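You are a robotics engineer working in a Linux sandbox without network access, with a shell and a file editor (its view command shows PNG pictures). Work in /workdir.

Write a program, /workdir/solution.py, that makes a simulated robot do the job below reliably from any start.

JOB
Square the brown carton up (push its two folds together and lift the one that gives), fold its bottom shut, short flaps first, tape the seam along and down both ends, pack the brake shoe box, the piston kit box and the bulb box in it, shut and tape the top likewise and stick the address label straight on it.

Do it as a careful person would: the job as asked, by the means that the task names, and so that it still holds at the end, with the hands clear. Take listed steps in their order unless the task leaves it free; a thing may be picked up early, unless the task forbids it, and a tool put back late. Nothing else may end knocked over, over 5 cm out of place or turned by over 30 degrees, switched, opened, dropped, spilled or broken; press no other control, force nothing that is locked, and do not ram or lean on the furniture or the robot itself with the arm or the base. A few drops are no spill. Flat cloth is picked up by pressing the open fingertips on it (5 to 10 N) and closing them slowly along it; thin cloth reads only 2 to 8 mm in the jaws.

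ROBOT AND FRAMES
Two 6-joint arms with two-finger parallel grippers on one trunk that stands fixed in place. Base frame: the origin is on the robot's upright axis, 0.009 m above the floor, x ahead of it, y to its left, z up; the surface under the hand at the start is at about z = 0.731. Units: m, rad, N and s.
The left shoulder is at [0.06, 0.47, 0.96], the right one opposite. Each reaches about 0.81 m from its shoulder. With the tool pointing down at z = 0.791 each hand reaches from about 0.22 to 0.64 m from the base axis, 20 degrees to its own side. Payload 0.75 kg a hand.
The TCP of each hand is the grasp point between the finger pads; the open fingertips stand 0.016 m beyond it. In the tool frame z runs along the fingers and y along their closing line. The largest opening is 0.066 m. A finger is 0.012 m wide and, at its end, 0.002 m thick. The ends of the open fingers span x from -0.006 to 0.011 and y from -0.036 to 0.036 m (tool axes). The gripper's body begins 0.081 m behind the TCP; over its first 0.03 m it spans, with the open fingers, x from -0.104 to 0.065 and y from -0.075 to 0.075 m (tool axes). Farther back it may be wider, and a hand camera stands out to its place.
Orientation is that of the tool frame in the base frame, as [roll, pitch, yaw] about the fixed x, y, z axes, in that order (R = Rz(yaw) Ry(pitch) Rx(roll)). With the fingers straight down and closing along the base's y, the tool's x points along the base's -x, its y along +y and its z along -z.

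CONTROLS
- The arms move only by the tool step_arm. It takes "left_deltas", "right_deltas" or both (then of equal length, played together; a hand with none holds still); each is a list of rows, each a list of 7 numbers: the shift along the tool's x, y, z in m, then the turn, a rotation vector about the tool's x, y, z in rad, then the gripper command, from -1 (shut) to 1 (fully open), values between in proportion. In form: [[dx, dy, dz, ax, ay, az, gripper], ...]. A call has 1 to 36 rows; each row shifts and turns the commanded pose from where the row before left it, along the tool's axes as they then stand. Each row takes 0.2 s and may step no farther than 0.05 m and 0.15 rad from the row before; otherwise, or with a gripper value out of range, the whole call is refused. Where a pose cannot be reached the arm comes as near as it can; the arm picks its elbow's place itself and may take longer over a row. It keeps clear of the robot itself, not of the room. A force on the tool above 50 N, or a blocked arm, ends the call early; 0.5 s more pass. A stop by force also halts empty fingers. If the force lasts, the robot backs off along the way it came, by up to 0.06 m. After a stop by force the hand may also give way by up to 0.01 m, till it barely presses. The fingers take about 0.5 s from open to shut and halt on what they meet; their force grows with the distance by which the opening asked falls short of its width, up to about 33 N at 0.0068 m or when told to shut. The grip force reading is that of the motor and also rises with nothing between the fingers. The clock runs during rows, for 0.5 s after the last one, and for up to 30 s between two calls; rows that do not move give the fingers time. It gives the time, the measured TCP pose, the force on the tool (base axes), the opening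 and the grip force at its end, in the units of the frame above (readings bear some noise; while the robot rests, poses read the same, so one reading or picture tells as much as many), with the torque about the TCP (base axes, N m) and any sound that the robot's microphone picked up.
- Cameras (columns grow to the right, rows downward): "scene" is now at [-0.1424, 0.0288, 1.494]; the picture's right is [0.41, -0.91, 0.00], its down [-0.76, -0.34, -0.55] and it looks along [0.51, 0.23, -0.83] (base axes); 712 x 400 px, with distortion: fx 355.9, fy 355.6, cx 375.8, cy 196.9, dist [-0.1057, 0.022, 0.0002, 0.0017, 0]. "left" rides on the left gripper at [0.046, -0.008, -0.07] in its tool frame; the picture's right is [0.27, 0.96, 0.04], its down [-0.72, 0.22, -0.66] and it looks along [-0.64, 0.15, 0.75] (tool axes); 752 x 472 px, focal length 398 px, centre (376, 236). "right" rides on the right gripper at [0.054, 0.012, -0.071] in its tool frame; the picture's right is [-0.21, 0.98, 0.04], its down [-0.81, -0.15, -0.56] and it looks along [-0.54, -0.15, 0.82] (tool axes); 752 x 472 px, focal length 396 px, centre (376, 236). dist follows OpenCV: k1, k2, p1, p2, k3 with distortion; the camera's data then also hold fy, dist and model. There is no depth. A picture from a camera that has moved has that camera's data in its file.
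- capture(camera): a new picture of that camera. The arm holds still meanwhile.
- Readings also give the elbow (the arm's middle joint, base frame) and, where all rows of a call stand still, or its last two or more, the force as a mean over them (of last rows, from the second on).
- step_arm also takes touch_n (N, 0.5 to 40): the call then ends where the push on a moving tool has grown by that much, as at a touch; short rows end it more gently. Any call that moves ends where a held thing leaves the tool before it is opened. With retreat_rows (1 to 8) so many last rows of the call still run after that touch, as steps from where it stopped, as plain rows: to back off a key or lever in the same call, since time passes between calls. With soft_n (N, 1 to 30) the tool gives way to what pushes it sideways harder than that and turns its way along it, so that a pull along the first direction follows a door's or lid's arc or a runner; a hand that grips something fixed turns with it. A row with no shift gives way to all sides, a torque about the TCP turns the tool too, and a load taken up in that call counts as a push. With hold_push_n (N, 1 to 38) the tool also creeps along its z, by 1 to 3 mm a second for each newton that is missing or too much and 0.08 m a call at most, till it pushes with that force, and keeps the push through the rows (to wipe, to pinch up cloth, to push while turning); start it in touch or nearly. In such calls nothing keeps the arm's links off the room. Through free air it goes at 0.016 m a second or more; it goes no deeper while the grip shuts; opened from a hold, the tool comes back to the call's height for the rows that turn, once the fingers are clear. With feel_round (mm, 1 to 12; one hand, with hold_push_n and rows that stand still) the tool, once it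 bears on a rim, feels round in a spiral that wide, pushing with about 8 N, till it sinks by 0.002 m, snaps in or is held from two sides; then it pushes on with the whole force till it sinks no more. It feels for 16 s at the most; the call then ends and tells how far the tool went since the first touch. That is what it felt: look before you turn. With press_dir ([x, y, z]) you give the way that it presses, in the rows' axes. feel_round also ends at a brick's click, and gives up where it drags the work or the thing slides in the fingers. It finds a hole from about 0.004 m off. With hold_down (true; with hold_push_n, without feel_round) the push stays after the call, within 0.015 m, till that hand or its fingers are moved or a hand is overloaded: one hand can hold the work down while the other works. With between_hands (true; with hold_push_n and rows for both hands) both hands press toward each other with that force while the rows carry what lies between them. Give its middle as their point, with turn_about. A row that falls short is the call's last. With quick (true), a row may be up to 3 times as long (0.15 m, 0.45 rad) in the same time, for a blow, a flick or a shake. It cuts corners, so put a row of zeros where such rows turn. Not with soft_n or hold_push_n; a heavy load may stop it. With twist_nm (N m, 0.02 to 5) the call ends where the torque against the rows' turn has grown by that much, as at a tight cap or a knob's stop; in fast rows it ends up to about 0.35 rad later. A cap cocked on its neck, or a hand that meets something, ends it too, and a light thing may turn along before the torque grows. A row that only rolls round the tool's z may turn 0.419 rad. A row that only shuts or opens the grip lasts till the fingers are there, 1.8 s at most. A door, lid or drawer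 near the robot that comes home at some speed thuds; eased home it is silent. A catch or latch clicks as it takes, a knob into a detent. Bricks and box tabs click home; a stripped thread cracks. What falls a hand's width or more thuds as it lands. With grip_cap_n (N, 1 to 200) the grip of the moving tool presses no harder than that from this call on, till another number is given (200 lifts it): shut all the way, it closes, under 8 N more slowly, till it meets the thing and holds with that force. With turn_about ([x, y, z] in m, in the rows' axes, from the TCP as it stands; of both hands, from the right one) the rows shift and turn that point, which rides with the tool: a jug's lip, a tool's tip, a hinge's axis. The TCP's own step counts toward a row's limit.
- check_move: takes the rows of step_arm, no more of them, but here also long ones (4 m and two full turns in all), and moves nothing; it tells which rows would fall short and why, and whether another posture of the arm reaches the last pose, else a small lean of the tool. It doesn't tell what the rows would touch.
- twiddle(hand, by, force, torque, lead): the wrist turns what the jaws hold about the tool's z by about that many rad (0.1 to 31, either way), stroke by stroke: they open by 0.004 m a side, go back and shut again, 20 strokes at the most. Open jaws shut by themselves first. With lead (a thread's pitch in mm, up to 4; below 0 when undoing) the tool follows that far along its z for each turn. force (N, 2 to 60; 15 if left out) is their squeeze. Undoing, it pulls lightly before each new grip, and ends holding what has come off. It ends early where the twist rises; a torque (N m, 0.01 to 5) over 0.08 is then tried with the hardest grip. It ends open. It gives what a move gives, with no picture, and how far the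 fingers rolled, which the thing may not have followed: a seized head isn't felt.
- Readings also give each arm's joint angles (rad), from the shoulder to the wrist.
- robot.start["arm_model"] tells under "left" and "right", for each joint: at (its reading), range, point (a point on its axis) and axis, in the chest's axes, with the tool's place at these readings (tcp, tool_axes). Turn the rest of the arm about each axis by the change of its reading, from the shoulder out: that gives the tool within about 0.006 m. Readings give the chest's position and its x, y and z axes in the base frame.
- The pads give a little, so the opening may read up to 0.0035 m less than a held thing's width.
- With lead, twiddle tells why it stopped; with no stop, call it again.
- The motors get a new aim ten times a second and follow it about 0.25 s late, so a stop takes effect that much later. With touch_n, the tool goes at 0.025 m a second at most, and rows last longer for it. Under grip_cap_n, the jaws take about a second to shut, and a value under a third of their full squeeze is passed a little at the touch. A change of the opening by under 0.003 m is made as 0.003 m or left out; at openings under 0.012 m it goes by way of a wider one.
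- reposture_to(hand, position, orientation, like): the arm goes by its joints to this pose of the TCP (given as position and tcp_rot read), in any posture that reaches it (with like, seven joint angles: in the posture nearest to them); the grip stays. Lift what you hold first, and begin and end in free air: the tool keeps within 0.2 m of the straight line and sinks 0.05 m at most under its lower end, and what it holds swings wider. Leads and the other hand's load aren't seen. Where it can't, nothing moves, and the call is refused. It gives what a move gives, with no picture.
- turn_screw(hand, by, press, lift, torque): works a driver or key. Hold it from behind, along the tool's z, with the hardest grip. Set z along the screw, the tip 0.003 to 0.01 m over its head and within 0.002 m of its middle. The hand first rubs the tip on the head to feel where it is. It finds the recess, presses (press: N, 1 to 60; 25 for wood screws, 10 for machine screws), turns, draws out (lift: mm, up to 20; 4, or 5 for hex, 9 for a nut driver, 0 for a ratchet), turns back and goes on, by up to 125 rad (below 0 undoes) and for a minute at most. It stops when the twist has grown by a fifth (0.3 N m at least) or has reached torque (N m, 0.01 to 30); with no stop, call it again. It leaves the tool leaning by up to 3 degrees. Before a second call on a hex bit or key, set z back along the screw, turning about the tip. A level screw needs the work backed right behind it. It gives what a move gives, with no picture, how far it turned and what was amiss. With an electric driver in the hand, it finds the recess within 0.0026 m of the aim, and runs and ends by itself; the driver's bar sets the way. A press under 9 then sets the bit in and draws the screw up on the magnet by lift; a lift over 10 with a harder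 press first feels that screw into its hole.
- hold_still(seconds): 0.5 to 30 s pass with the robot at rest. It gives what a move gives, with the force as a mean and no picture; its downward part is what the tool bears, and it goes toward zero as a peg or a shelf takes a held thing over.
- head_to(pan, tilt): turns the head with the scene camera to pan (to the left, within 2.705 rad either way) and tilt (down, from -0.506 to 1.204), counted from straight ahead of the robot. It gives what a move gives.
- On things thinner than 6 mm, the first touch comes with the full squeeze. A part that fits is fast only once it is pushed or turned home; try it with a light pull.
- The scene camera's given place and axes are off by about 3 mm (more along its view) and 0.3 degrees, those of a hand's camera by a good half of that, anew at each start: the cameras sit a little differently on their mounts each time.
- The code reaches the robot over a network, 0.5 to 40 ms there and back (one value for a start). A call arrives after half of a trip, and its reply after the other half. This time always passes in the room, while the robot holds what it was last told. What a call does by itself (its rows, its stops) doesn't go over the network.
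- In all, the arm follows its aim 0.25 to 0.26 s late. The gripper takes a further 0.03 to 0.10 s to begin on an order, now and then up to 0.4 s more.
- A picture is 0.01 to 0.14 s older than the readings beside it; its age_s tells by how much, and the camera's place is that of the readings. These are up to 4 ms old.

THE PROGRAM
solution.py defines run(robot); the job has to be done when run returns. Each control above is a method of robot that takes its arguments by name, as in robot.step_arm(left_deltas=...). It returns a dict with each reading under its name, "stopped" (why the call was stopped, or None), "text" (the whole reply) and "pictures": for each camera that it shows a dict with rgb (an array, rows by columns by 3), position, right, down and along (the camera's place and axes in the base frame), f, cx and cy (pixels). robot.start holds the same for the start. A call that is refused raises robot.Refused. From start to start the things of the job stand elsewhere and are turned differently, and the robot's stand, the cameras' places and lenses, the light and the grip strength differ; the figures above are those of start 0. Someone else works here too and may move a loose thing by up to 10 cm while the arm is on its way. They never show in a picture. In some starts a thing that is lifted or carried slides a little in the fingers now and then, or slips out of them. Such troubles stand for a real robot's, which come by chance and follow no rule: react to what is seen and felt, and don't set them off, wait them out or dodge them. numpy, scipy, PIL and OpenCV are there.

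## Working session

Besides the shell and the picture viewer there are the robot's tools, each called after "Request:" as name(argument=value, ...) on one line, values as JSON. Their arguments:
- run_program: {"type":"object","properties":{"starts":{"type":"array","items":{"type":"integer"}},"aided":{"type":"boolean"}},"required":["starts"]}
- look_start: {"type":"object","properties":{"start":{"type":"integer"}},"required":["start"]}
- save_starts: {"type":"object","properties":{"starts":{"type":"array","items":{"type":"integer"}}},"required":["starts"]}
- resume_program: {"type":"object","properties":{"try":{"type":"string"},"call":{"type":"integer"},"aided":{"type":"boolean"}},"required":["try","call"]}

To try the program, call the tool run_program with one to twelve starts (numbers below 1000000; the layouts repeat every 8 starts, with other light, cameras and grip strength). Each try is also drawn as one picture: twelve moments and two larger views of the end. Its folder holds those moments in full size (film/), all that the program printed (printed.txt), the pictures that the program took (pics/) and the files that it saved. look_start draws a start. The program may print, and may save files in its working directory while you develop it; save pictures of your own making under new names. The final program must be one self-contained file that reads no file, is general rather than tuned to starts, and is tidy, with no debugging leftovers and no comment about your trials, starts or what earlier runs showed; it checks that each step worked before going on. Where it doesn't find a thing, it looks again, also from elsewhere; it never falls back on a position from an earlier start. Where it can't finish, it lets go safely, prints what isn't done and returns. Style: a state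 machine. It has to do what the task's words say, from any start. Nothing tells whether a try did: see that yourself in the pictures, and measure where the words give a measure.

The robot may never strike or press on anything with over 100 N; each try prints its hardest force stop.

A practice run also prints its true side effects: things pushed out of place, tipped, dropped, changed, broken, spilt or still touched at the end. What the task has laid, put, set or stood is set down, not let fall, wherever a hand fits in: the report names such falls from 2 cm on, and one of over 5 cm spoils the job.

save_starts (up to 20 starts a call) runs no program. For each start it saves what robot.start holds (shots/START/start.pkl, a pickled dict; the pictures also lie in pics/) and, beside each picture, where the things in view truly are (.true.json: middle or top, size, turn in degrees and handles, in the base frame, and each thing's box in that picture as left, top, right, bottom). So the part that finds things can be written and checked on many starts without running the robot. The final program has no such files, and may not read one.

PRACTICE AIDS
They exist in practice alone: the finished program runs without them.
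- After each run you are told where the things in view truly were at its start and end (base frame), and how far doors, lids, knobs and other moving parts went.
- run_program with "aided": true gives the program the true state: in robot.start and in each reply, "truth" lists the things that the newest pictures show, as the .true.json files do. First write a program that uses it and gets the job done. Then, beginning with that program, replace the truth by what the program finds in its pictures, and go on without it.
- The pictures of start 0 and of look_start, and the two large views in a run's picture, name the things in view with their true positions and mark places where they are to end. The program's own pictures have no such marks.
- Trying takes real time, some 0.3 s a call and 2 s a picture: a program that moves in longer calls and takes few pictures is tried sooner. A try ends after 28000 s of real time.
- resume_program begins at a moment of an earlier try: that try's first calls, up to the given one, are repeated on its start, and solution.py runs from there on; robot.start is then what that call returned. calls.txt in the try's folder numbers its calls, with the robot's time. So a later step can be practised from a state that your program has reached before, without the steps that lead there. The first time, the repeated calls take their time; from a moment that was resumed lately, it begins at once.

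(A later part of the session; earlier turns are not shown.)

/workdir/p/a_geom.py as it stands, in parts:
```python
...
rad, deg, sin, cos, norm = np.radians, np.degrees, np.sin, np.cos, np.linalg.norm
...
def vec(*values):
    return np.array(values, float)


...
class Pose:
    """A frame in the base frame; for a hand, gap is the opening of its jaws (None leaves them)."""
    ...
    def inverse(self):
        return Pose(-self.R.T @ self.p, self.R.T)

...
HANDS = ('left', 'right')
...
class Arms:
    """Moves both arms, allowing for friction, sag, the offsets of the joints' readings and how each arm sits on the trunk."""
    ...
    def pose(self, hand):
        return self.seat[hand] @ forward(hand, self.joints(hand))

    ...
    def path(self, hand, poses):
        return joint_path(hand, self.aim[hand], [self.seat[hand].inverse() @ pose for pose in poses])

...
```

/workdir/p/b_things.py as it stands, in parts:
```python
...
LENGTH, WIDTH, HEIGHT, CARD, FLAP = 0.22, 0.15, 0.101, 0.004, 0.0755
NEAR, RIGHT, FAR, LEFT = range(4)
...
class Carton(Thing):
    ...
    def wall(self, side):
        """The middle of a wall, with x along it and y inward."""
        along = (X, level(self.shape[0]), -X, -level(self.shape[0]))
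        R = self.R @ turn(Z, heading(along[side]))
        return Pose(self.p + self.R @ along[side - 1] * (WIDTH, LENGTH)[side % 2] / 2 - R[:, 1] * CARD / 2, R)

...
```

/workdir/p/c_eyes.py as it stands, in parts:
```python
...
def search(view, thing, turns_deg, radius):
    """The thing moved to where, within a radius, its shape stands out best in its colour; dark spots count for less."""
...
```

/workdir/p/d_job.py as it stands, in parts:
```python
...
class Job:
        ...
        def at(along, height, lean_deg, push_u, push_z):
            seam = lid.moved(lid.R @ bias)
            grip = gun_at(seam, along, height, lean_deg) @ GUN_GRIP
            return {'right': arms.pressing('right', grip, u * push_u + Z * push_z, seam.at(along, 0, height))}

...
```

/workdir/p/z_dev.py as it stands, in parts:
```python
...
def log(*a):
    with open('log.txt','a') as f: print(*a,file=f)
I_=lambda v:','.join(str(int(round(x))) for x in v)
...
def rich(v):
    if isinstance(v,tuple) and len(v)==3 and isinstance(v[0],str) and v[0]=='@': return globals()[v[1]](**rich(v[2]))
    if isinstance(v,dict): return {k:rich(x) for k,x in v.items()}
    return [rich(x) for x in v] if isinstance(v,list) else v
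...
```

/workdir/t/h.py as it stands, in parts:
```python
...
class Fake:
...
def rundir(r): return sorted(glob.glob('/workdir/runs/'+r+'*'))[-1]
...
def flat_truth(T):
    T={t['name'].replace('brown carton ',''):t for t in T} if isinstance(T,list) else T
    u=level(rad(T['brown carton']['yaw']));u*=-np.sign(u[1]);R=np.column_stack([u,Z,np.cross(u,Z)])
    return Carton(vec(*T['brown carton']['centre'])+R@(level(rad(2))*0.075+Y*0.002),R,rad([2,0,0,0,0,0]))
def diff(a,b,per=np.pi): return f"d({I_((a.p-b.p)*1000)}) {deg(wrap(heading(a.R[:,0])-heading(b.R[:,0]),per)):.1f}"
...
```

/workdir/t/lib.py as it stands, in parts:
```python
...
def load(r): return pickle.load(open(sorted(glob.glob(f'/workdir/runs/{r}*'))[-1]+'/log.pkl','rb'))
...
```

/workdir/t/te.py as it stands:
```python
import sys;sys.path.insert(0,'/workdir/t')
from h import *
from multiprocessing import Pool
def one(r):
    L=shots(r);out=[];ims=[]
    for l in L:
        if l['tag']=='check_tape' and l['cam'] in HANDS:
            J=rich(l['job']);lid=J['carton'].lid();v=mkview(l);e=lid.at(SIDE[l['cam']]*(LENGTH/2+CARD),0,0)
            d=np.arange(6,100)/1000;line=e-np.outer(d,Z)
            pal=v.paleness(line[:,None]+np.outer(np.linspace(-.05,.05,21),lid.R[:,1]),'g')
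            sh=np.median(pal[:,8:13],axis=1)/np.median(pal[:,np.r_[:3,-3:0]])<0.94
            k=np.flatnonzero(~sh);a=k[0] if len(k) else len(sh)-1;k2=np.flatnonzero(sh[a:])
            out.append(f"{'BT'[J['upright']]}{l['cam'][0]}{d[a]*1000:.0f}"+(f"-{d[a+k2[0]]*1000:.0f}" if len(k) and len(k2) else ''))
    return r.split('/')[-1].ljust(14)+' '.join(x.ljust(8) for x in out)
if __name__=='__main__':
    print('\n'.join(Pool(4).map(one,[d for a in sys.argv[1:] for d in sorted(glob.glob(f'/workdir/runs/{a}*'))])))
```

Request:
run_program(starts=[130,3062,3068,3049,3019,3007,3064,3021], aided=true)

```text
start 130: the program ran to its end; ended at 1220 s after 603 calls; force stops 0; side effects: none; picture: runs/176_start130/film.png
truly, at the start (base frame, m): brown carton middle [0.442, -0.044, 0.735], turned -92.0 degrees; brake shoe box middle [0.481, 0.22, 0.755], turned -77.0 degrees; brown carton inside top [0.398, -0.042, 0.812], turned -92.0 degrees; piston kit box middle [0.571, 0.183, 0.756], turned -102.0 degrees; bulb box middle [0.65, 0.227, 0.753], turned -93.0 degrees; address label middle [0.742, 0.218, 0.809], turned -97.0 degrees; brown carton left bottom flap middle [0.359, -0.005, 0.742], turned to 0.0 degrees (shut 90.0, open 0.0); brown carton front bottom flap middle [0.353, -0.04, 0.735], turned to 0.0 degrees (shut 90.0, open 0.0); brown carton left wall middle [0.444, -0.009, 0.742], turned to 2.0 degrees (shut 90.0, open 0.0); brown carton back bottom flap middle [0.347, -0.19, 0.744], turned to 0.0 degrees (shut 90.0, open 0.0); brown carton back wall middle [0.436, -0.194, 0.744], turned to 178.0 degrees (shut 90.0, open 0.0); brown carton left top flap middle [0.528, -0.013, 0.742], turned to 0.0 degrees (shut 90.0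, open 0.0); brown carton front top flap middle [0.531, -0.048, 0.735], turned to 0.0 degrees (shut 90.0, open 0.0); brown carton back top flap middle [0.524, -0.198, 0.744], turned to 0.0 degrees (shut 90.0, open 0.0); label feeder middle [0.767, 0.215, 0.771], turned -97.0 degrees
truly, at the end (base frame, m): address label middle [0.438, -0.1, 0.838], turned -146.0 degrees; brown carton back top flap middle [0.383, -0.138, 0.836], turned to 90.2 degrees (shut 90.0, open 0.0); brown carton right top flap middle [0.455, -0.179, 0.833], turned to 90.0 degrees (shut 90.0, open 0.0); brown carton back wall middle [0.351, -0.159, 0.786], turned to 90.4 degrees (shut 90.0, open 0.0); brown carton right wall middle [0.476, -0.211, 0.786], turned to 89.6 degrees (shut 90.0, open 0.0); brown carton front top flap middle [0.448, -0.095, 0.836], turned to 90.3 degrees (shut 90.0, open 0.0); brown carton left top flap middle [0.376, -0.055, 0.833], turned to 90.0 degrees (shut 90.0, open 0.0); red tape gun middle [0.526, -0.424, 0.762], turned -31.0 degrees
truly, parts that move: brown carton left bottom flap turns from 90 (shut) to 0 (open) degrees: 0 at the start, 0 to 130.8 on the way, 89.8 at the end; brown carton front bottom flap turns from 90 (shut) to 0 (open) degrees: 0 at the start, 0 to 90.3 on the way, 90 at the end; brown carton left wall turns from 90 (shut) to 0 (open) degrees: 2 at the start, 2 to 135 on the way, 89.6 at the end; brown carton back bottom flap turns from 90 (shut) to 0 (open) degrees: 0 at the start, -0.2 to 90.3 on the way, 90 at the end; brown carton back wall turns from 90 (shut) to 0 (open) degrees: 178 at the start, 45 to 178 on the way, 90.4 at the end; brown carton left top flap turns from 90 (shut) to 0 (open) degrees: 0 at the start,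 0 to 121.7 on the way, 90 at the end; brown carton front top flap turns from 90 (shut) to 0 (open) degrees: 0 at the start, -1.4 to 90.3 on the way, 90.3 at the end; brown carton back top flap turns from 90 (shut) to 0 (open) degrees: 0 at the start, -2.2 to 90.3 on the way, 90.2 at the end

start 3062: the program ran to its end; ended at 1270 s after 620 calls; force stops 0; side effects: none; picture: runs/176_start3062/film.png
truly, at the start (base frame, m): brake shoe box middle [0.476, 0.147, 0.758], turned 62.0 degrees; brown carton inside top [0.408, -0.094, 0.814], turned -105.0 degrees; piston kit box middle [0.391, 0.169, 0.759], turned 65.0 degrees; bulb box middle [0.555, 0.093, 0.756], turned -115.0 degrees; address label middle [0.657, 0.089, 0.81], turned -105.0 degrees; brown carton back wall middle [0.413, -0.25, 0.746], turned to 178.0 degrees (shut 90.0, open 0.0); brown carton back bottom flap middle [0.327, -0.227, 0.746], turned to 0.0 degrees (shut 90.0, open 0.0); brown carton back top flap middle [0.499, -0.272, 0.746], turned to 0.0 degrees (shut 90.0, open 0.0); brown carton front bottom flap middle [0.365, -0.082, 0.737], turned to 0.0 degrees (shut 90.0, open 0.0); brown carton left wall middle [0.46, -0.071, 0.744], turned to 2.0 degrees (shut 90.0, open 0.0); brown carton left bottom flap middle [0.378, -0.049, 0.744], turned to 0.0 degrees (shut 90.0, open 0.0); brown carton front top flap middle [0.537, -0.127, 0.737], turned to 0.0 degrees (shut 90.0, open 0.0); brown carton left top flap middle [0.542, -0.092, 0.744], turned to 0.0 degrees (shut 90.0, open 0.0); red tape gun middle [0.411, -0.478, 0.764], turned -29.0 degrees; carton leaflet middle [0.716, -0.252, 0.868], turned -105.0 degrees
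truly, at the end (base frame, m): address label middle [0.436, -0.097, 0.84], turned -147.0 degrees; brown carton right top flap middle [0.454, -0.176, 0.834], turned to 90.0 degrees (shut 90.0, open 0.0); brown carton back top flap middle [0.382, -0.135, 0.838], turned to 90.2 degrees (shut 90.0, open 0.0); brown carton back wall middle [0.349, -0.155, 0.788], turned to 90.2 degrees (shut 90.0, open 0.0); brown carton right wall middle [0.474, -0.209, 0.788], turned to 89.8 degrees (shut 90.0, open 0.0); red tape gun middle [0.41, -0.475, 0.764], turned -30.0 degrees; brown carton front top flap middle [0.447, -0.093, 0.838], turned to 90.3 degrees (shut 90.0, open 0.0); brown carton left top flap middle [0.375, -0.052, 0.834], turned to 90.0 degrees (shut 90.0, open 0.0)
truly, parts that move: brown carton back wall turns from 90 (shut) to 0 (open) degrees: 178 at the start, 45 to 178 on the way, 90.2 at the end; brown carton back bottom flap turns from 90 (shut) to 0 (open) degrees: 0 at the start, -0.2 to 90.3 on the way, 90 at the end; brown carton back top flap turns from 90 (shut) to 0 (open) degrees: 0 at the start, -2 to 90.3 on the way, 90.2 at the end; brown carton front bottom flap turns from 90 (shut) to 0 (open) degrees: 0 at the start, 0 to 90.3 on the way, 90 at the end; brown carton left wall turns from 90 (shut) to 0 (open) degrees: 2 at the start, 2 to 135 on the way, 89.8 at the end; brown carton left bottom flap turns from 90 (shut) to 0 (open) degrees: 0 at the start, 0 to 128.9 on the way, 89.8 at the end; brown carton front top flap turns from 90 (shut) to 0 (open) degrees: 0 at the start, -0.8 to 90.3 on the way, 90.3 at the end; brown carton left top flap turns from 90 (shut) to 0 (open) degrees: 0 at the start, 0 to 121.6 on the way, 90 at the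 end
pick_box: stopped in row 8 (left hand): the held thing left the tool; the commanded pose is now the measured one

start 3068: the program ran to its end; ended at 1221 s after 615 calls; force stops 0; side effects: none; picture: runs/176_start3068/film.png
truly, at the start (base frame, m): brown carton middle [0.413, -0.099, 0.747], turned -83.0 degrees; brake shoe box middle [0.404, 0.141, 0.767], turned -93.0 degrees; brown carton inside top [0.369, -0.105, 0.824], turned -83.0 degrees; piston kit box middle [0.57, 0.072, 0.769], turned 48.0 degrees; bulb box middle [0.506, 0.171, 0.765], turned 95.0 degrees; address label middle [0.685, 0.166, 0.82], turned -104.0 degrees; brown carton left bottom flap middle [0.324, -0.075, 0.754], turned to 0.0 degrees (shut 90.0, open 0.0); brown carton front bottom flap middle [0.325, -0.11, 0.747], turned to 0.0 degrees (shut 90.0, open 0.0); brown carton left wall middle [0.408, -0.064, 0.754], turned to 2.0 degrees (shut 90.0, open 0.0); brown carton back bottom flap middle [0.344, -0.259, 0.756], turned to 0.0 degrees (shut 90.0, open 0.0); brown carton back wall middle [0.432, -0.248, 0.756], turned to 178.0 degrees (shut 90.0, open 0.0); brown carton left top flap middle [0.493, -0.054, 0.754], turned to 0.0 degrees (shut 90.0, open 0.0); brown carton front top flap middle [0.501, -0.088, 0.747], turned to 0.0 degrees (shut 90.0, open 0.0); brown carton back top flap middle [0.52, -0.237, 0.756], turned to 0.0 degrees (shut 90.0, open 0.0); red tape gun middle [0.387, -0.441, 0.774], turned -45.0 degrees; carton leaflet middle [0.744, -0.191, 0.878], turned -105.0 degrees
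truly, at the end (base frame, m): brown carton middle [0.489, -0.069, 0.798], turned -56.0 degrees; address label middle [0.45, -0.098, 0.85], turned -147.0 degrees; brown carton back top flap middle [0.394, -0.134, 0.848], turned to 90.2 degrees (shut 90.0, open 0.0); brown carton right top flap middle [0.466, -0.173, 0.844], turned to 90.0 degrees (shut 90.0, open 0.0); red tape gun middle [0.381, -0.44, 0.774], turned -46.0 degrees; brown carton back wall middle [0.362, -0.155, 0.798], turned to 90.7 degrees (shut 90.0, open 0.0); brown carton right wall middle [0.487, -0.205, 0.798], turned to 89.3 degrees (shut 90.0, open 0.0); brown carton front top flap middle [0.457, -0.09, 0.848], turned to 90.3 degrees (shut 90.0, open 0.0); brown carton left top flap middle [0.385, -0.05, 0.844], turned to 90.0 degrees (shut 90.0, open 0.0)
truly, parts that move: brown carton left bottom flap turns from 90 (shut) to 0 (open) degrees: 0 at the start, 0 to 128.1 on the way, 89.8 at the end; brown carton front bottom flap turns from 90 (shut) to 0 (open) degrees: 0 at the start, -0.1 to 90.3 on the way, 90 at the end; brown carton left wall turns from 90 (shut) to 0 (open) degrees: 2 at the start, 2 to 135 on the way, 89.3 at the end; brown carton back bottom flap turns from 90 (shut) to 0 (open) degrees: 0 at the start, -1 to 90.3 on the way, 90 at the end; brown carton back wall turns from 90 (shut) to 0 (open) degrees: 178 at the start, 45 to 178 on the way, 90.7 at the end; brown carton left top flap turns from 90 (shut) to 0 (open) degrees: 0 at the start, 0 to 121 on the way, 90 at the end; brown carton front top flap turns from 90 (shut) to 0 (open) degrees: 0 at the start, -0.9 to 90.3 on the way, 90.3 at the end; brown carton back top flap turns from 90 (shut) to 0 (open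) degrees: 0 at the start, -2.3 to 90.3 on the way, 90.2 at the end
pick_box: the brake shoe box has moved

start 3049: the program ran to its end; ended at 345 s after 219 calls; force stops 1, the hardest at 62 N; side effects: pa carton front bottom is still touched; picture: runs/176_start3049/film.png
truly, at the start (base frame, m): brake shoe box middle [0.297, 0.317, 0.769], turned -70.0 degrees; brown carton inside top [0.302, 0.033, 0.827], turned -64.0 degrees; piston kit box middle [0.38, 0.297, 0.77], turned -79.0 degrees; bulb box middle [0.448, 0.305, 0.767], turned -91.0 degrees; address label middle [0.546, 0.308, 0.824], turned -106.0 degrees; brown carton back wall middle [0.408, -0.082, 0.759], turned to 178.0 degrees (shut 90.0, open 0.0); brown carton back bottom flap middle [0.328, -0.121, 0.759], turned to 0.0 degrees (shut 90.0, open 0.0); brown carton front bottom flap middle [0.262, 0.014, 0.75], turned to 0.0 degrees (shut 90.0, open 0.0); brown carton left wall middle [0.326, 0.084, 0.757], turned to 2.0 degrees (shut 90.0, open 0.0); brown carton back top flap middle [0.488, -0.042, 0.759], turned to 0.0 degrees (shut 90.0, open 0.0); brown carton left bottom flap middle [0.25, 0.047, 0.757], turned to 0.0 degrees (shut 90.0, open 0.0); brown carton front top flap middle [0.422, 0.092, 0.75], turned to 0.0 degrees (shut 90.0, open 0.0); brown carton left top flap middle [0.403, 0.122, 0.757], turned to 0.0 degrees (shut 90.0, open 0.0); carton leaflet middle [0.689, -0.02, 0.881], turned -89.0 degrees; label feeder middle [0.571, 0.301, 0.786], turned -106.0 degrees; red tape gun middle [0.474, -0.348, 0.777], turned 41.0 degrees
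truly, at the end (base frame, m): brown carton middle [0.315, 0.123, 0.8], turned -71.0 degrees; brake shoe box middle [0.297, 0.317, 0.769], turned -70.0 degrees; brown carton inside top [0.284, 0.075, 0.868], turned -71.0 degrees; piston kit box middle [0.38, 0.297, 0.77], turned -79.0 degrees; bulb box middle [0.448, 0.305, 0.767], turned -91.0 degrees; address label middle [0.546, 0.308, 0.824], turned -106.0 degrees; brown carton left top flap middle [0.387, 0.174, 0.872], turned to -0.1 degrees (shut 90.0, open 0.0); brown carton left wall middle [0.306, 0.146, 0.872], turned to 40.9 degrees (shut 90.0, open 0.0); brown carton left bottom flap middle [0.226, 0.118, 0.872], turned to -0.0 degrees (shut 90.0, open 0.0); red tape gun middle [0.474, -0.348, 0.777], turned 41.0 degrees; brown carton front top flap middle [0.398, 0.152, 0.801], turned to 1.2 degrees (shut 90.0, open 0.0); brown carton back bottom flap middle [0.28, -0.046, 0.839], turned to 0.0 degrees (shut 90.0, open 0.0); label feeder middle [0.571, 0.301, 0.786], turned -106.0 degrees; brown carton front bottom flap middle [0.231, 0.093, 0.801], turned to 1.2 degrees (shut 90.0, open 0.0); brown carton back wall middle [0.363, -0.016, 0.839], turned to 139.1 degrees (shut 90.0, open 0.0)
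truly, parts that move: brown carton back wall turns from 90 (shut) to 0 (open) degrees: 178 at the start, 74.8 to 178 on the way, 139.1 at the end; brown carton back bottom flap turns from 90 (shut) to 0 (open) degrees: 0 at the start, 0 to 0 on the way, 0 at the end; brown carton front bottom flap turns from 90 (shut) to 0 (open) degrees: 0 at the start, 0 to 1.3 on the way, 1.2 at the end; brown carton left wall turns from 90 (shut) to 0 (open) degrees: 2 at the start, 2 to 105.2 on the way, 40.9 at the end; brown carton back top flap turns from 90 (shut) to 0 (open) degrees: 0 at the start, 0 to 0.1 on the way, 0.1 at the end; brown carton left bottom flap turns from 90 (shut) to 0 (open) degrees: 0 at the start, 0 to 0 on the way, -0 at the end; brown carton front top flap turns from 90 (shut) to 0 (open) degrees: 0 at the start, 0 to 1.2 on the way, 1.2 at the end; brown carton left top flap turns from 90 (shut) to 0 (open) degrees: 0 at the start, -0.1 to 0 on the way, -0.1 at the end
square: stopped in row 7 (left hand): the force on the tool passed its limit at 62 N (the readings are from after the stop); the commanded pose is now the measured one
square: the carton is not to be seen as it should stand
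check_square: the carton is not to be seen as it should stand
check_square: the carton is not to be seen as it should stand
check_square: the carton is not to be seen as it should stand
check_square: the carton is not to be seen as it should stand
check_square: the carton is not to be seen as it should stand
Not done: square the carton up; shut and tape the bottom; pack the boxes; shut and tape the top; stick the label on

start 3019: the program ran to its end; ended at 1189 s after 588 calls; force stops 0; side effects: none; picture: runs/176_start3019/film.png
truly, at the start (base frame, m): brown carton middle [0.428, 0.043, 0.735], turned -87.0 degrees; brake shoe box middle [0.302, 0.265, 0.755], turned -77.0 degrees; brown carton inside top [0.383, 0.041, 0.811], turned -87.0 degrees; piston kit box middle [0.388, 0.317, 0.757], turned -77.0 degrees; bulb box middle [0.465, 0.276, 0.753], turned -92.0 degrees; address label middle [0.573, 0.283, 0.808], turned -82.0 degrees; brown carton left bottom flap middle [0.341, 0.074, 0.741], turned to 0.0 degrees (shut 90.0, open 0.0); brown carton front bottom flap middle [0.339, 0.038, 0.735], turned to 0.0 degrees (shut 90.0, open 0.0); label feeder middle [0.598, 0.287, 0.77], turned -82.0 degrees; brown carton back bottom flap middle [0.348, -0.111, 0.744], turned to 0.0 degrees (shut 90.0, open 0.0); brown carton left wall middle [0.426, 0.078, 0.741], turned to 2.0 degrees (shut 90.0, open 0.0); brown carton back wall middle [0.436, -0.106, 0.744], turned to 178.0 degrees (shut 90.0, open 0.0); brown carton left top flap middle [0.511, 0.083, 0.741], turned to 0.0 degrees (shut 90.0, open 0.0); brown carton front top flap middle [0.517, 0.048, 0.735], turned to 0.0 degrees (shut 90.0, open 0.0); brown carton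 back top flap middle [0.525, -0.101, 0.744], turned to 0.0 degrees (shut 90.0, open 0.0)
truly, at the end (base frame, m): address label middle [0.435, -0.104, 0.838], turned -149.0 degrees; brown carton right top flap middle [0.45, -0.182, 0.832], turned to 90.0 degrees (shut 90.0, open 0.0); brown carton back top flap middle [0.38, -0.14, 0.836], turned to 90.2 degrees (shut 90.0, open 0.0); brown carton back wall middle [0.347, -0.159, 0.785], turned to 90.6 degrees (shut 90.0, open 0.0); brown carton right wall middle [0.47, -0.215, 0.785], turned to 89.4 degrees (shut 90.0, open 0.0); brown carton front top flap middle [0.445, -0.099, 0.836], turned to 90.3 degrees (shut 90.0, open 0.0); red tape gun middle [0.507, -0.35, 0.762], turned -9.0 degrees; brown carton left top flap middle [0.375, -0.056, 0.832], turned to 90.0 degrees (shut 90.0, open 0.0)
truly, parts that move: brown carton left bottom flap turns from 90 (shut) to 0 (open) degrees: 0 at the start, 0 to 132.6 on the way, 89.9 at the end; brown carton front bottom flap turns from 90 (shut) to 0 (open) degrees: 0 at the start, 0 to 90.3 on the way, 90 at the end; brown carton back bottom flap turns from 90 (shut) to 0 (open) degrees: 0 at the start, -0.1 to 90.3 on the way, 90 at the end; brown carton left wall turns from 90 (shut) to 0 (open) degrees: 2 at the start, 2 to 135 on the way, 89.4 at the end; brown carton back wall turns from 90 (shut) to 0 (open) degrees: 178 at the start, 45 to 178 on the way, 90.6 at the end; brown carton left top flap turns from 90 (shut) to 0 (open) degrees: 0 at the start, 0 to 122.5 on the way, 90 at the end; brown carton front top flap turns from 90 (shut) to 0 (open) degrees: 0 at the start, -0.9 to 90.3 on the way, 90.3 at the end; brown carton back top flap turns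 from 90 (shut) to 0 (open) degrees: 0 at the start, -1.8 to 90.3 on the way, 90.2 at the end

start 3007: the program ran to its end; ended at 1229 s after 601 calls; force stops 0; side effects: none; picture: runs/176_start3007/film.png
truly, at the start (base frame, m): brown carton middle [0.45, -0.101, 0.735], turned -104.0 degrees; brake shoe box middle [0.383, 0.111, 0.753], turned -89.0 degrees; brown carton inside top [0.406, -0.091, 0.812], turned -104.0 degrees; piston kit box middle [0.535, 0.115, 0.755], turned 61.0 degrees; bulb box middle [0.459, 0.134, 0.751], turned 67.0 degrees; address label middle [0.654, 0.095, 0.808], turned -104.0 degrees; brown carton back bottom flap middle [0.327, -0.225, 0.744], turned to 0.0 degrees (shut 90.0, open 0.0); brown carton back wall middle [0.413, -0.247, 0.744], turned to 178.0 degrees (shut 90.0, open 0.0); brown carton front bottom flap middle [0.363, -0.08, 0.735], turned to 0.0 degrees (shut 90.0, open 0.0); brown carton back top flap middle [0.499, -0.269, 0.744], turned to 0.0 degrees (shut 90.0, open 0.0); brown carton left bottom flap middle [0.376, -0.047, 0.742], turned to 0.0 degrees (shut 90.0, open 0.0); brown carton left wall middle [0.458, -0.067, 0.742], turned to 2.0 degrees (shut 90.0, open 0.0); brown carton front top flap middle [0.536, -0.123, 0.735], turned to 0.0 degrees (shut 90.0, open 0.0); brown carton left top flap middle [0.54, -0.088, 0.742], turned to 0.0 degrees (shut 90.0, open 0.0); carton leaflet middle [0.716, -0.246, 0.866], turned -104.0 degrees; red tape gun middle [0.411, -0.495, 0.762], turned -112.0 degrees
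truly, at the end (base frame, m): brown carton middle [0.489, -0.079, 0.785], turned -59.0 degrees; address label middle [0.447, -0.105, 0.838], turned -149.0 degrees; brown carton right top flap middle [0.461, -0.183, 0.832], turned to 90.0 degrees (shut 90.0, open 0.0); brown carton back top flap middle [0.391, -0.14, 0.836], turned to 90.2 degrees (shut 90.0, open 0.0); brown carton back wall middle [0.358, -0.16, 0.786], turned to 90.7 degrees (shut 90.0, open 0.0); brown carton right wall middle [0.481, -0.216, 0.786], turned to 89.3 degrees (shut 90.0, open 0.0); brown carton front top flap middle [0.456, -0.099, 0.836], turned to 90.3 degrees (shut 90.0, open 0.0); red tape gun middle [0.41, -0.507, 0.762], turned -116.0 degrees; brown carton left top flap middle [0.386, -0.056, 0.832], turned to 90.0 degrees (shut 90.0, open 0.0)
truly, parts that move: brown carton back bottom flap turns from 90 (shut) to 0 (open) degrees: 0 at the start, -0.2 to 90.3 on the way, 90 at the end; brown carton back wall turns from 90 (shut) to 0 (open) degrees: 178 at the start, 45 to 178 on the way, 90.7 at the end; brown carton front bottom flap turns from 90 (shut) to 0 (open) degrees: 0 at the start, -0.3 to 90.3 on the way, 90 at the end; brown carton back top flap turns from 90 (shut) to 0 (open) degrees: 0 at the start, -1.4 to 90.3 on the way, 90.2 at the end; brown carton left bottom flap turns from 90 (shut) to 0 (open) degrees: 0 at the start, 0 to 127.4 on the way, 89.8 at the end; brown carton left wall turns from 90 (shut) to 0 (open) degrees: 2 at the start, 2 to 135 on the way, 89.3 at the end; brown carton front top flap turns from 90 (shut) to 0 (open) degrees: 0 at the start, -1.1 to 90.3 on the way, 90.3 at the end; brown carton left top flap turns from 90 (shut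) to 0 (open) degrees: 0 at the start, 0 to 121.8 on the way, 90 at the end

start 3064: the program ran to its end; ended at 1201 s after 585 calls; force stops 0; side effects: none; picture: runs/176_start3064/film.png
truly, at the start (base frame, m): brown carton middle [0.451, -0.077, 0.733], turned -102.0 degrees; brake shoe box middle [0.369, 0.165, 0.751], turned -101.0 degrees; brown carton inside top [0.407, -0.068, 0.81], turned -102.0 degrees; piston kit box middle [0.481, 0.194, 0.752], turned -119.0 degrees; bulb box middle [0.538, 0.12, 0.749], turned -104.0 degrees; address label middle [0.648, 0.126, 0.806], turned -102.0 degrees; brown carton left bottom flap middle [0.375, -0.025, 0.74], turned to 0.0 degrees (shut 90.0, open 0.0); brown carton left wall middle [0.459, -0.043, 0.74], turned to 2.0 degrees (shut 90.0, open 0.0); brown carton front bottom flap middle [0.364, -0.059, 0.733], turned to 0.0 degrees (shut 90.0, open 0.0); brown carton back bottom flap middle [0.333, -0.205, 0.742], turned to 0.0 degrees (shut 90.0, open 0.0); brown carton left top flap middle [0.542, -0.061, 0.74], turned to 0.0 degrees (shut 90.0, open 0.0); label feeder middle [0.674, 0.12, 0.769], turned -102.0 degrees; brown carton back wall middle [0.42, -0.224, 0.742], turned to 178.0 degrees (shut 90.0, open 0.0); brown carton front top flap middle [0.538, -0.096, 0.733], turned to 0.0 degrees (shut 90.0, open 0.0); brown carton back top flap middle [0.506, -0.243, 0.742], turned to 0.0 degrees (shut 90.0, open 0.0)
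truly, at the end (base frame, m): address label middle [0.439, -0.105, 0.836], turned -149.0 degrees; brown carton right top flap middle [0.458, -0.183, 0.83], turned to 90.0 degrees (shut 90.0, open 0.0); brown carton back top flap middle [0.387, -0.139, 0.834], turned to 90.2 degrees (shut 90.0, open 0.0); brown carton back wall middle [0.354, -0.159, 0.784], turned to 90.0 degrees (shut 90.0, open 0.0); red tape gun middle [0.407, -0.451, 0.76], turned -70.0 degrees; brown carton right wall middle [0.477, -0.216, 0.784], turned to 90.0 degrees (shut 90.0, open 0.0); brown carton front top flap middle [0.454, -0.1, 0.834], turned to 90.3 degrees (shut 90.0, open 0.0); brown carton left top flap middle [0.383, -0.057, 0.83], turned to 90.0 degrees (shut 90.0, open 0.0)
truly, parts that move: brown carton left bottom flap turns from 90 (shut) to 0 (open) degrees: 0 at the start, 0 to 130.9 on the way, 89.8 at the end; brown carton left wall turns from 90 (shut) to 0 (open) degrees: 2 at the start, 2 to 135 on the way, 90 at the end; brown carton front bottom flap turns from 90 (shut) to 0 (open) degrees: 0 at the start, 0 to 90.3 on the way, 90 at the end; brown carton back bottom flap turns from 90 (shut) to 0 (open) degrees: 0 at the start, -0.6 to 90.3 on the way, 90 at the end; brown carton left top flap turns from 90 (shut) to 0 (open) degrees: 0 at the start, -0.8 to 122 on the way, 90 at the end; brown carton back wall turns from 90 (shut) to 0 (open) degrees: 178 at the start, 45 to 178 on the way, 90 at the end; brown carton front top flap turns from 90 (shut) to 0 (open) degrees: 0 at the start, -1.1 to 90.3 on the way, 90.3 at the end; brown carton back top flap turns from 90 (shut) to 0 (open) degrees: 0 at the start, -1.1 to 90.3 on the way, 90.2 at the end

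start 3021: the program ran to its end; ended at 1232 s after 602 calls; force stops 0; side effects: none; picture: runs/176_start3021/film.png
truly, at the start (base frame, m): brown carton middle [0.446, -0.056, 0.748], turned -101.0 degrees; brake shoe box middle [0.664, 0.099, 0.766], turned 97.0 degrees; brown carton inside top [0.402, -0.047, 0.825], turned -101.0 degrees; piston kit box middle [0.432, 0.139, 0.768], turned 97.0 degrees; bulb box middle [0.569, 0.195, 0.764], turned -89.0 degrees; address label middle [0.741, 0.217, 0.822], turned -128.0 degrees; brown carton back bottom flap middle [0.329, -0.185, 0.757], turned to 0.0 degrees (shut 90.0, open 0.0); brown carton front bottom flap middle [0.359, -0.038, 0.748], turned to 0.0 degrees (shut 90.0, open 0.0); brown carton left bottom flap middle [0.369, -0.005, 0.755], turned to 0.0 degrees (shut 90.0, open 0.0); brown carton back wall middle [0.416, -0.203, 0.757], turned to 178.0 degrees (shut 90.0, open 0.0); brown carton left wall middle [0.453, -0.022, 0.755], turned to 2.0 degrees (shut 90.0, open 0.0); brown carton left top flap middle [0.536, -0.038, 0.755], turned to 0.0 degrees (shut 90.0, open 0.0); brown carton back top flap middle [0.503, -0.22, 0.757], turned to 0.0 degrees (shut 90.0, open 0.0); brown carton front top flap middle [0.533, -0.074, 0.748], turned to 0.0 degrees (shut 90.0, open 0.0); label feeder middle [0.762, 0.202, 0.784], turned -128.0 degrees
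truly, at the end (base frame, m): address label middle [0.441, -0.095, 0.851], turned -145.0 degrees; brown carton back top flap middle [0.391, -0.133, 0.85], turned to 90.2 degrees (shut 90.0, open 0.0); brown carton right top flap middle [0.463, -0.17, 0.846], turned to 90.0 degrees (shut 90.0, open 0.0); brown carton back wall middle [0.359, -0.155, 0.799], turned to 91.1 degrees (shut 90.0, open 0.0); brown carton right wall middle [0.485, -0.201, 0.799], turned to 88.8 degrees (shut 90.0, open 0.0); red tape gun middle [0.481, -0.437, 0.776], turned 27.0 degrees; brown carton front top flap middle [0.453, -0.086, 0.849], turned to 90.3 degrees (shut 90.0, open 0.0); brown carton left top flap middle [0.38, -0.049, 0.846], turned to 90.0 degrees (shut 90.0, open 0.0)
truly, parts that move: brown carton back bottom flap turns from 90 (shut) to 0 (open) degrees: 0 at the start, 0 to 90.3 on the way, 90 at the end; brown carton front bottom flap turns from 90 (shut) to 0 (open) degrees: 0 at the start, 0 to 90.3 on the way, 90 at the end; brown carton left bottom flap turns from 90 (shut) to 0 (open) degrees: 0 at the start, 0 to 131.1 on the way, 89.8 at the end; brown carton back wall turns from 90 (shut) to 0 (open) degrees: 178 at the start, 45 to 178 on the way, 91.1 at the end; brown carton left wall turns from 90 (shut) to 0 (open) degrees: 2 at the start, 2 to 135 on the way, 88.8 at the end; brown carton left top flap turns from 90 (shut) to 0 (open) degrees: 0 at the start, 0 to 121.8 on the way, 90 at the end; brown carton back top flap turns from 90 (shut) to 0 (open) degrees: 0 at the start, -2.2 to 90.3 on the way, 90.2 at the end; brown carton front top flap turns from 90 (shut) to 0 (open) degrees: 0 at the start, -1 to 90.3 on the way, 90.3 at the end
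```

```bash
cd /workdir && python3 t/te.py $(ls -d runs/173_* | xargs -n1 basename) 2>&1 | cut -c1-200; grep -h " laid " runs/173_*/log.txt | cut -c1-60
```

```text
ls: cannot access 'runs/173_*': No such file or directory
basename: missing operand
Try 'basename --help' for more information.
grep: runs/173_*/log.txt: No such file or directory
```

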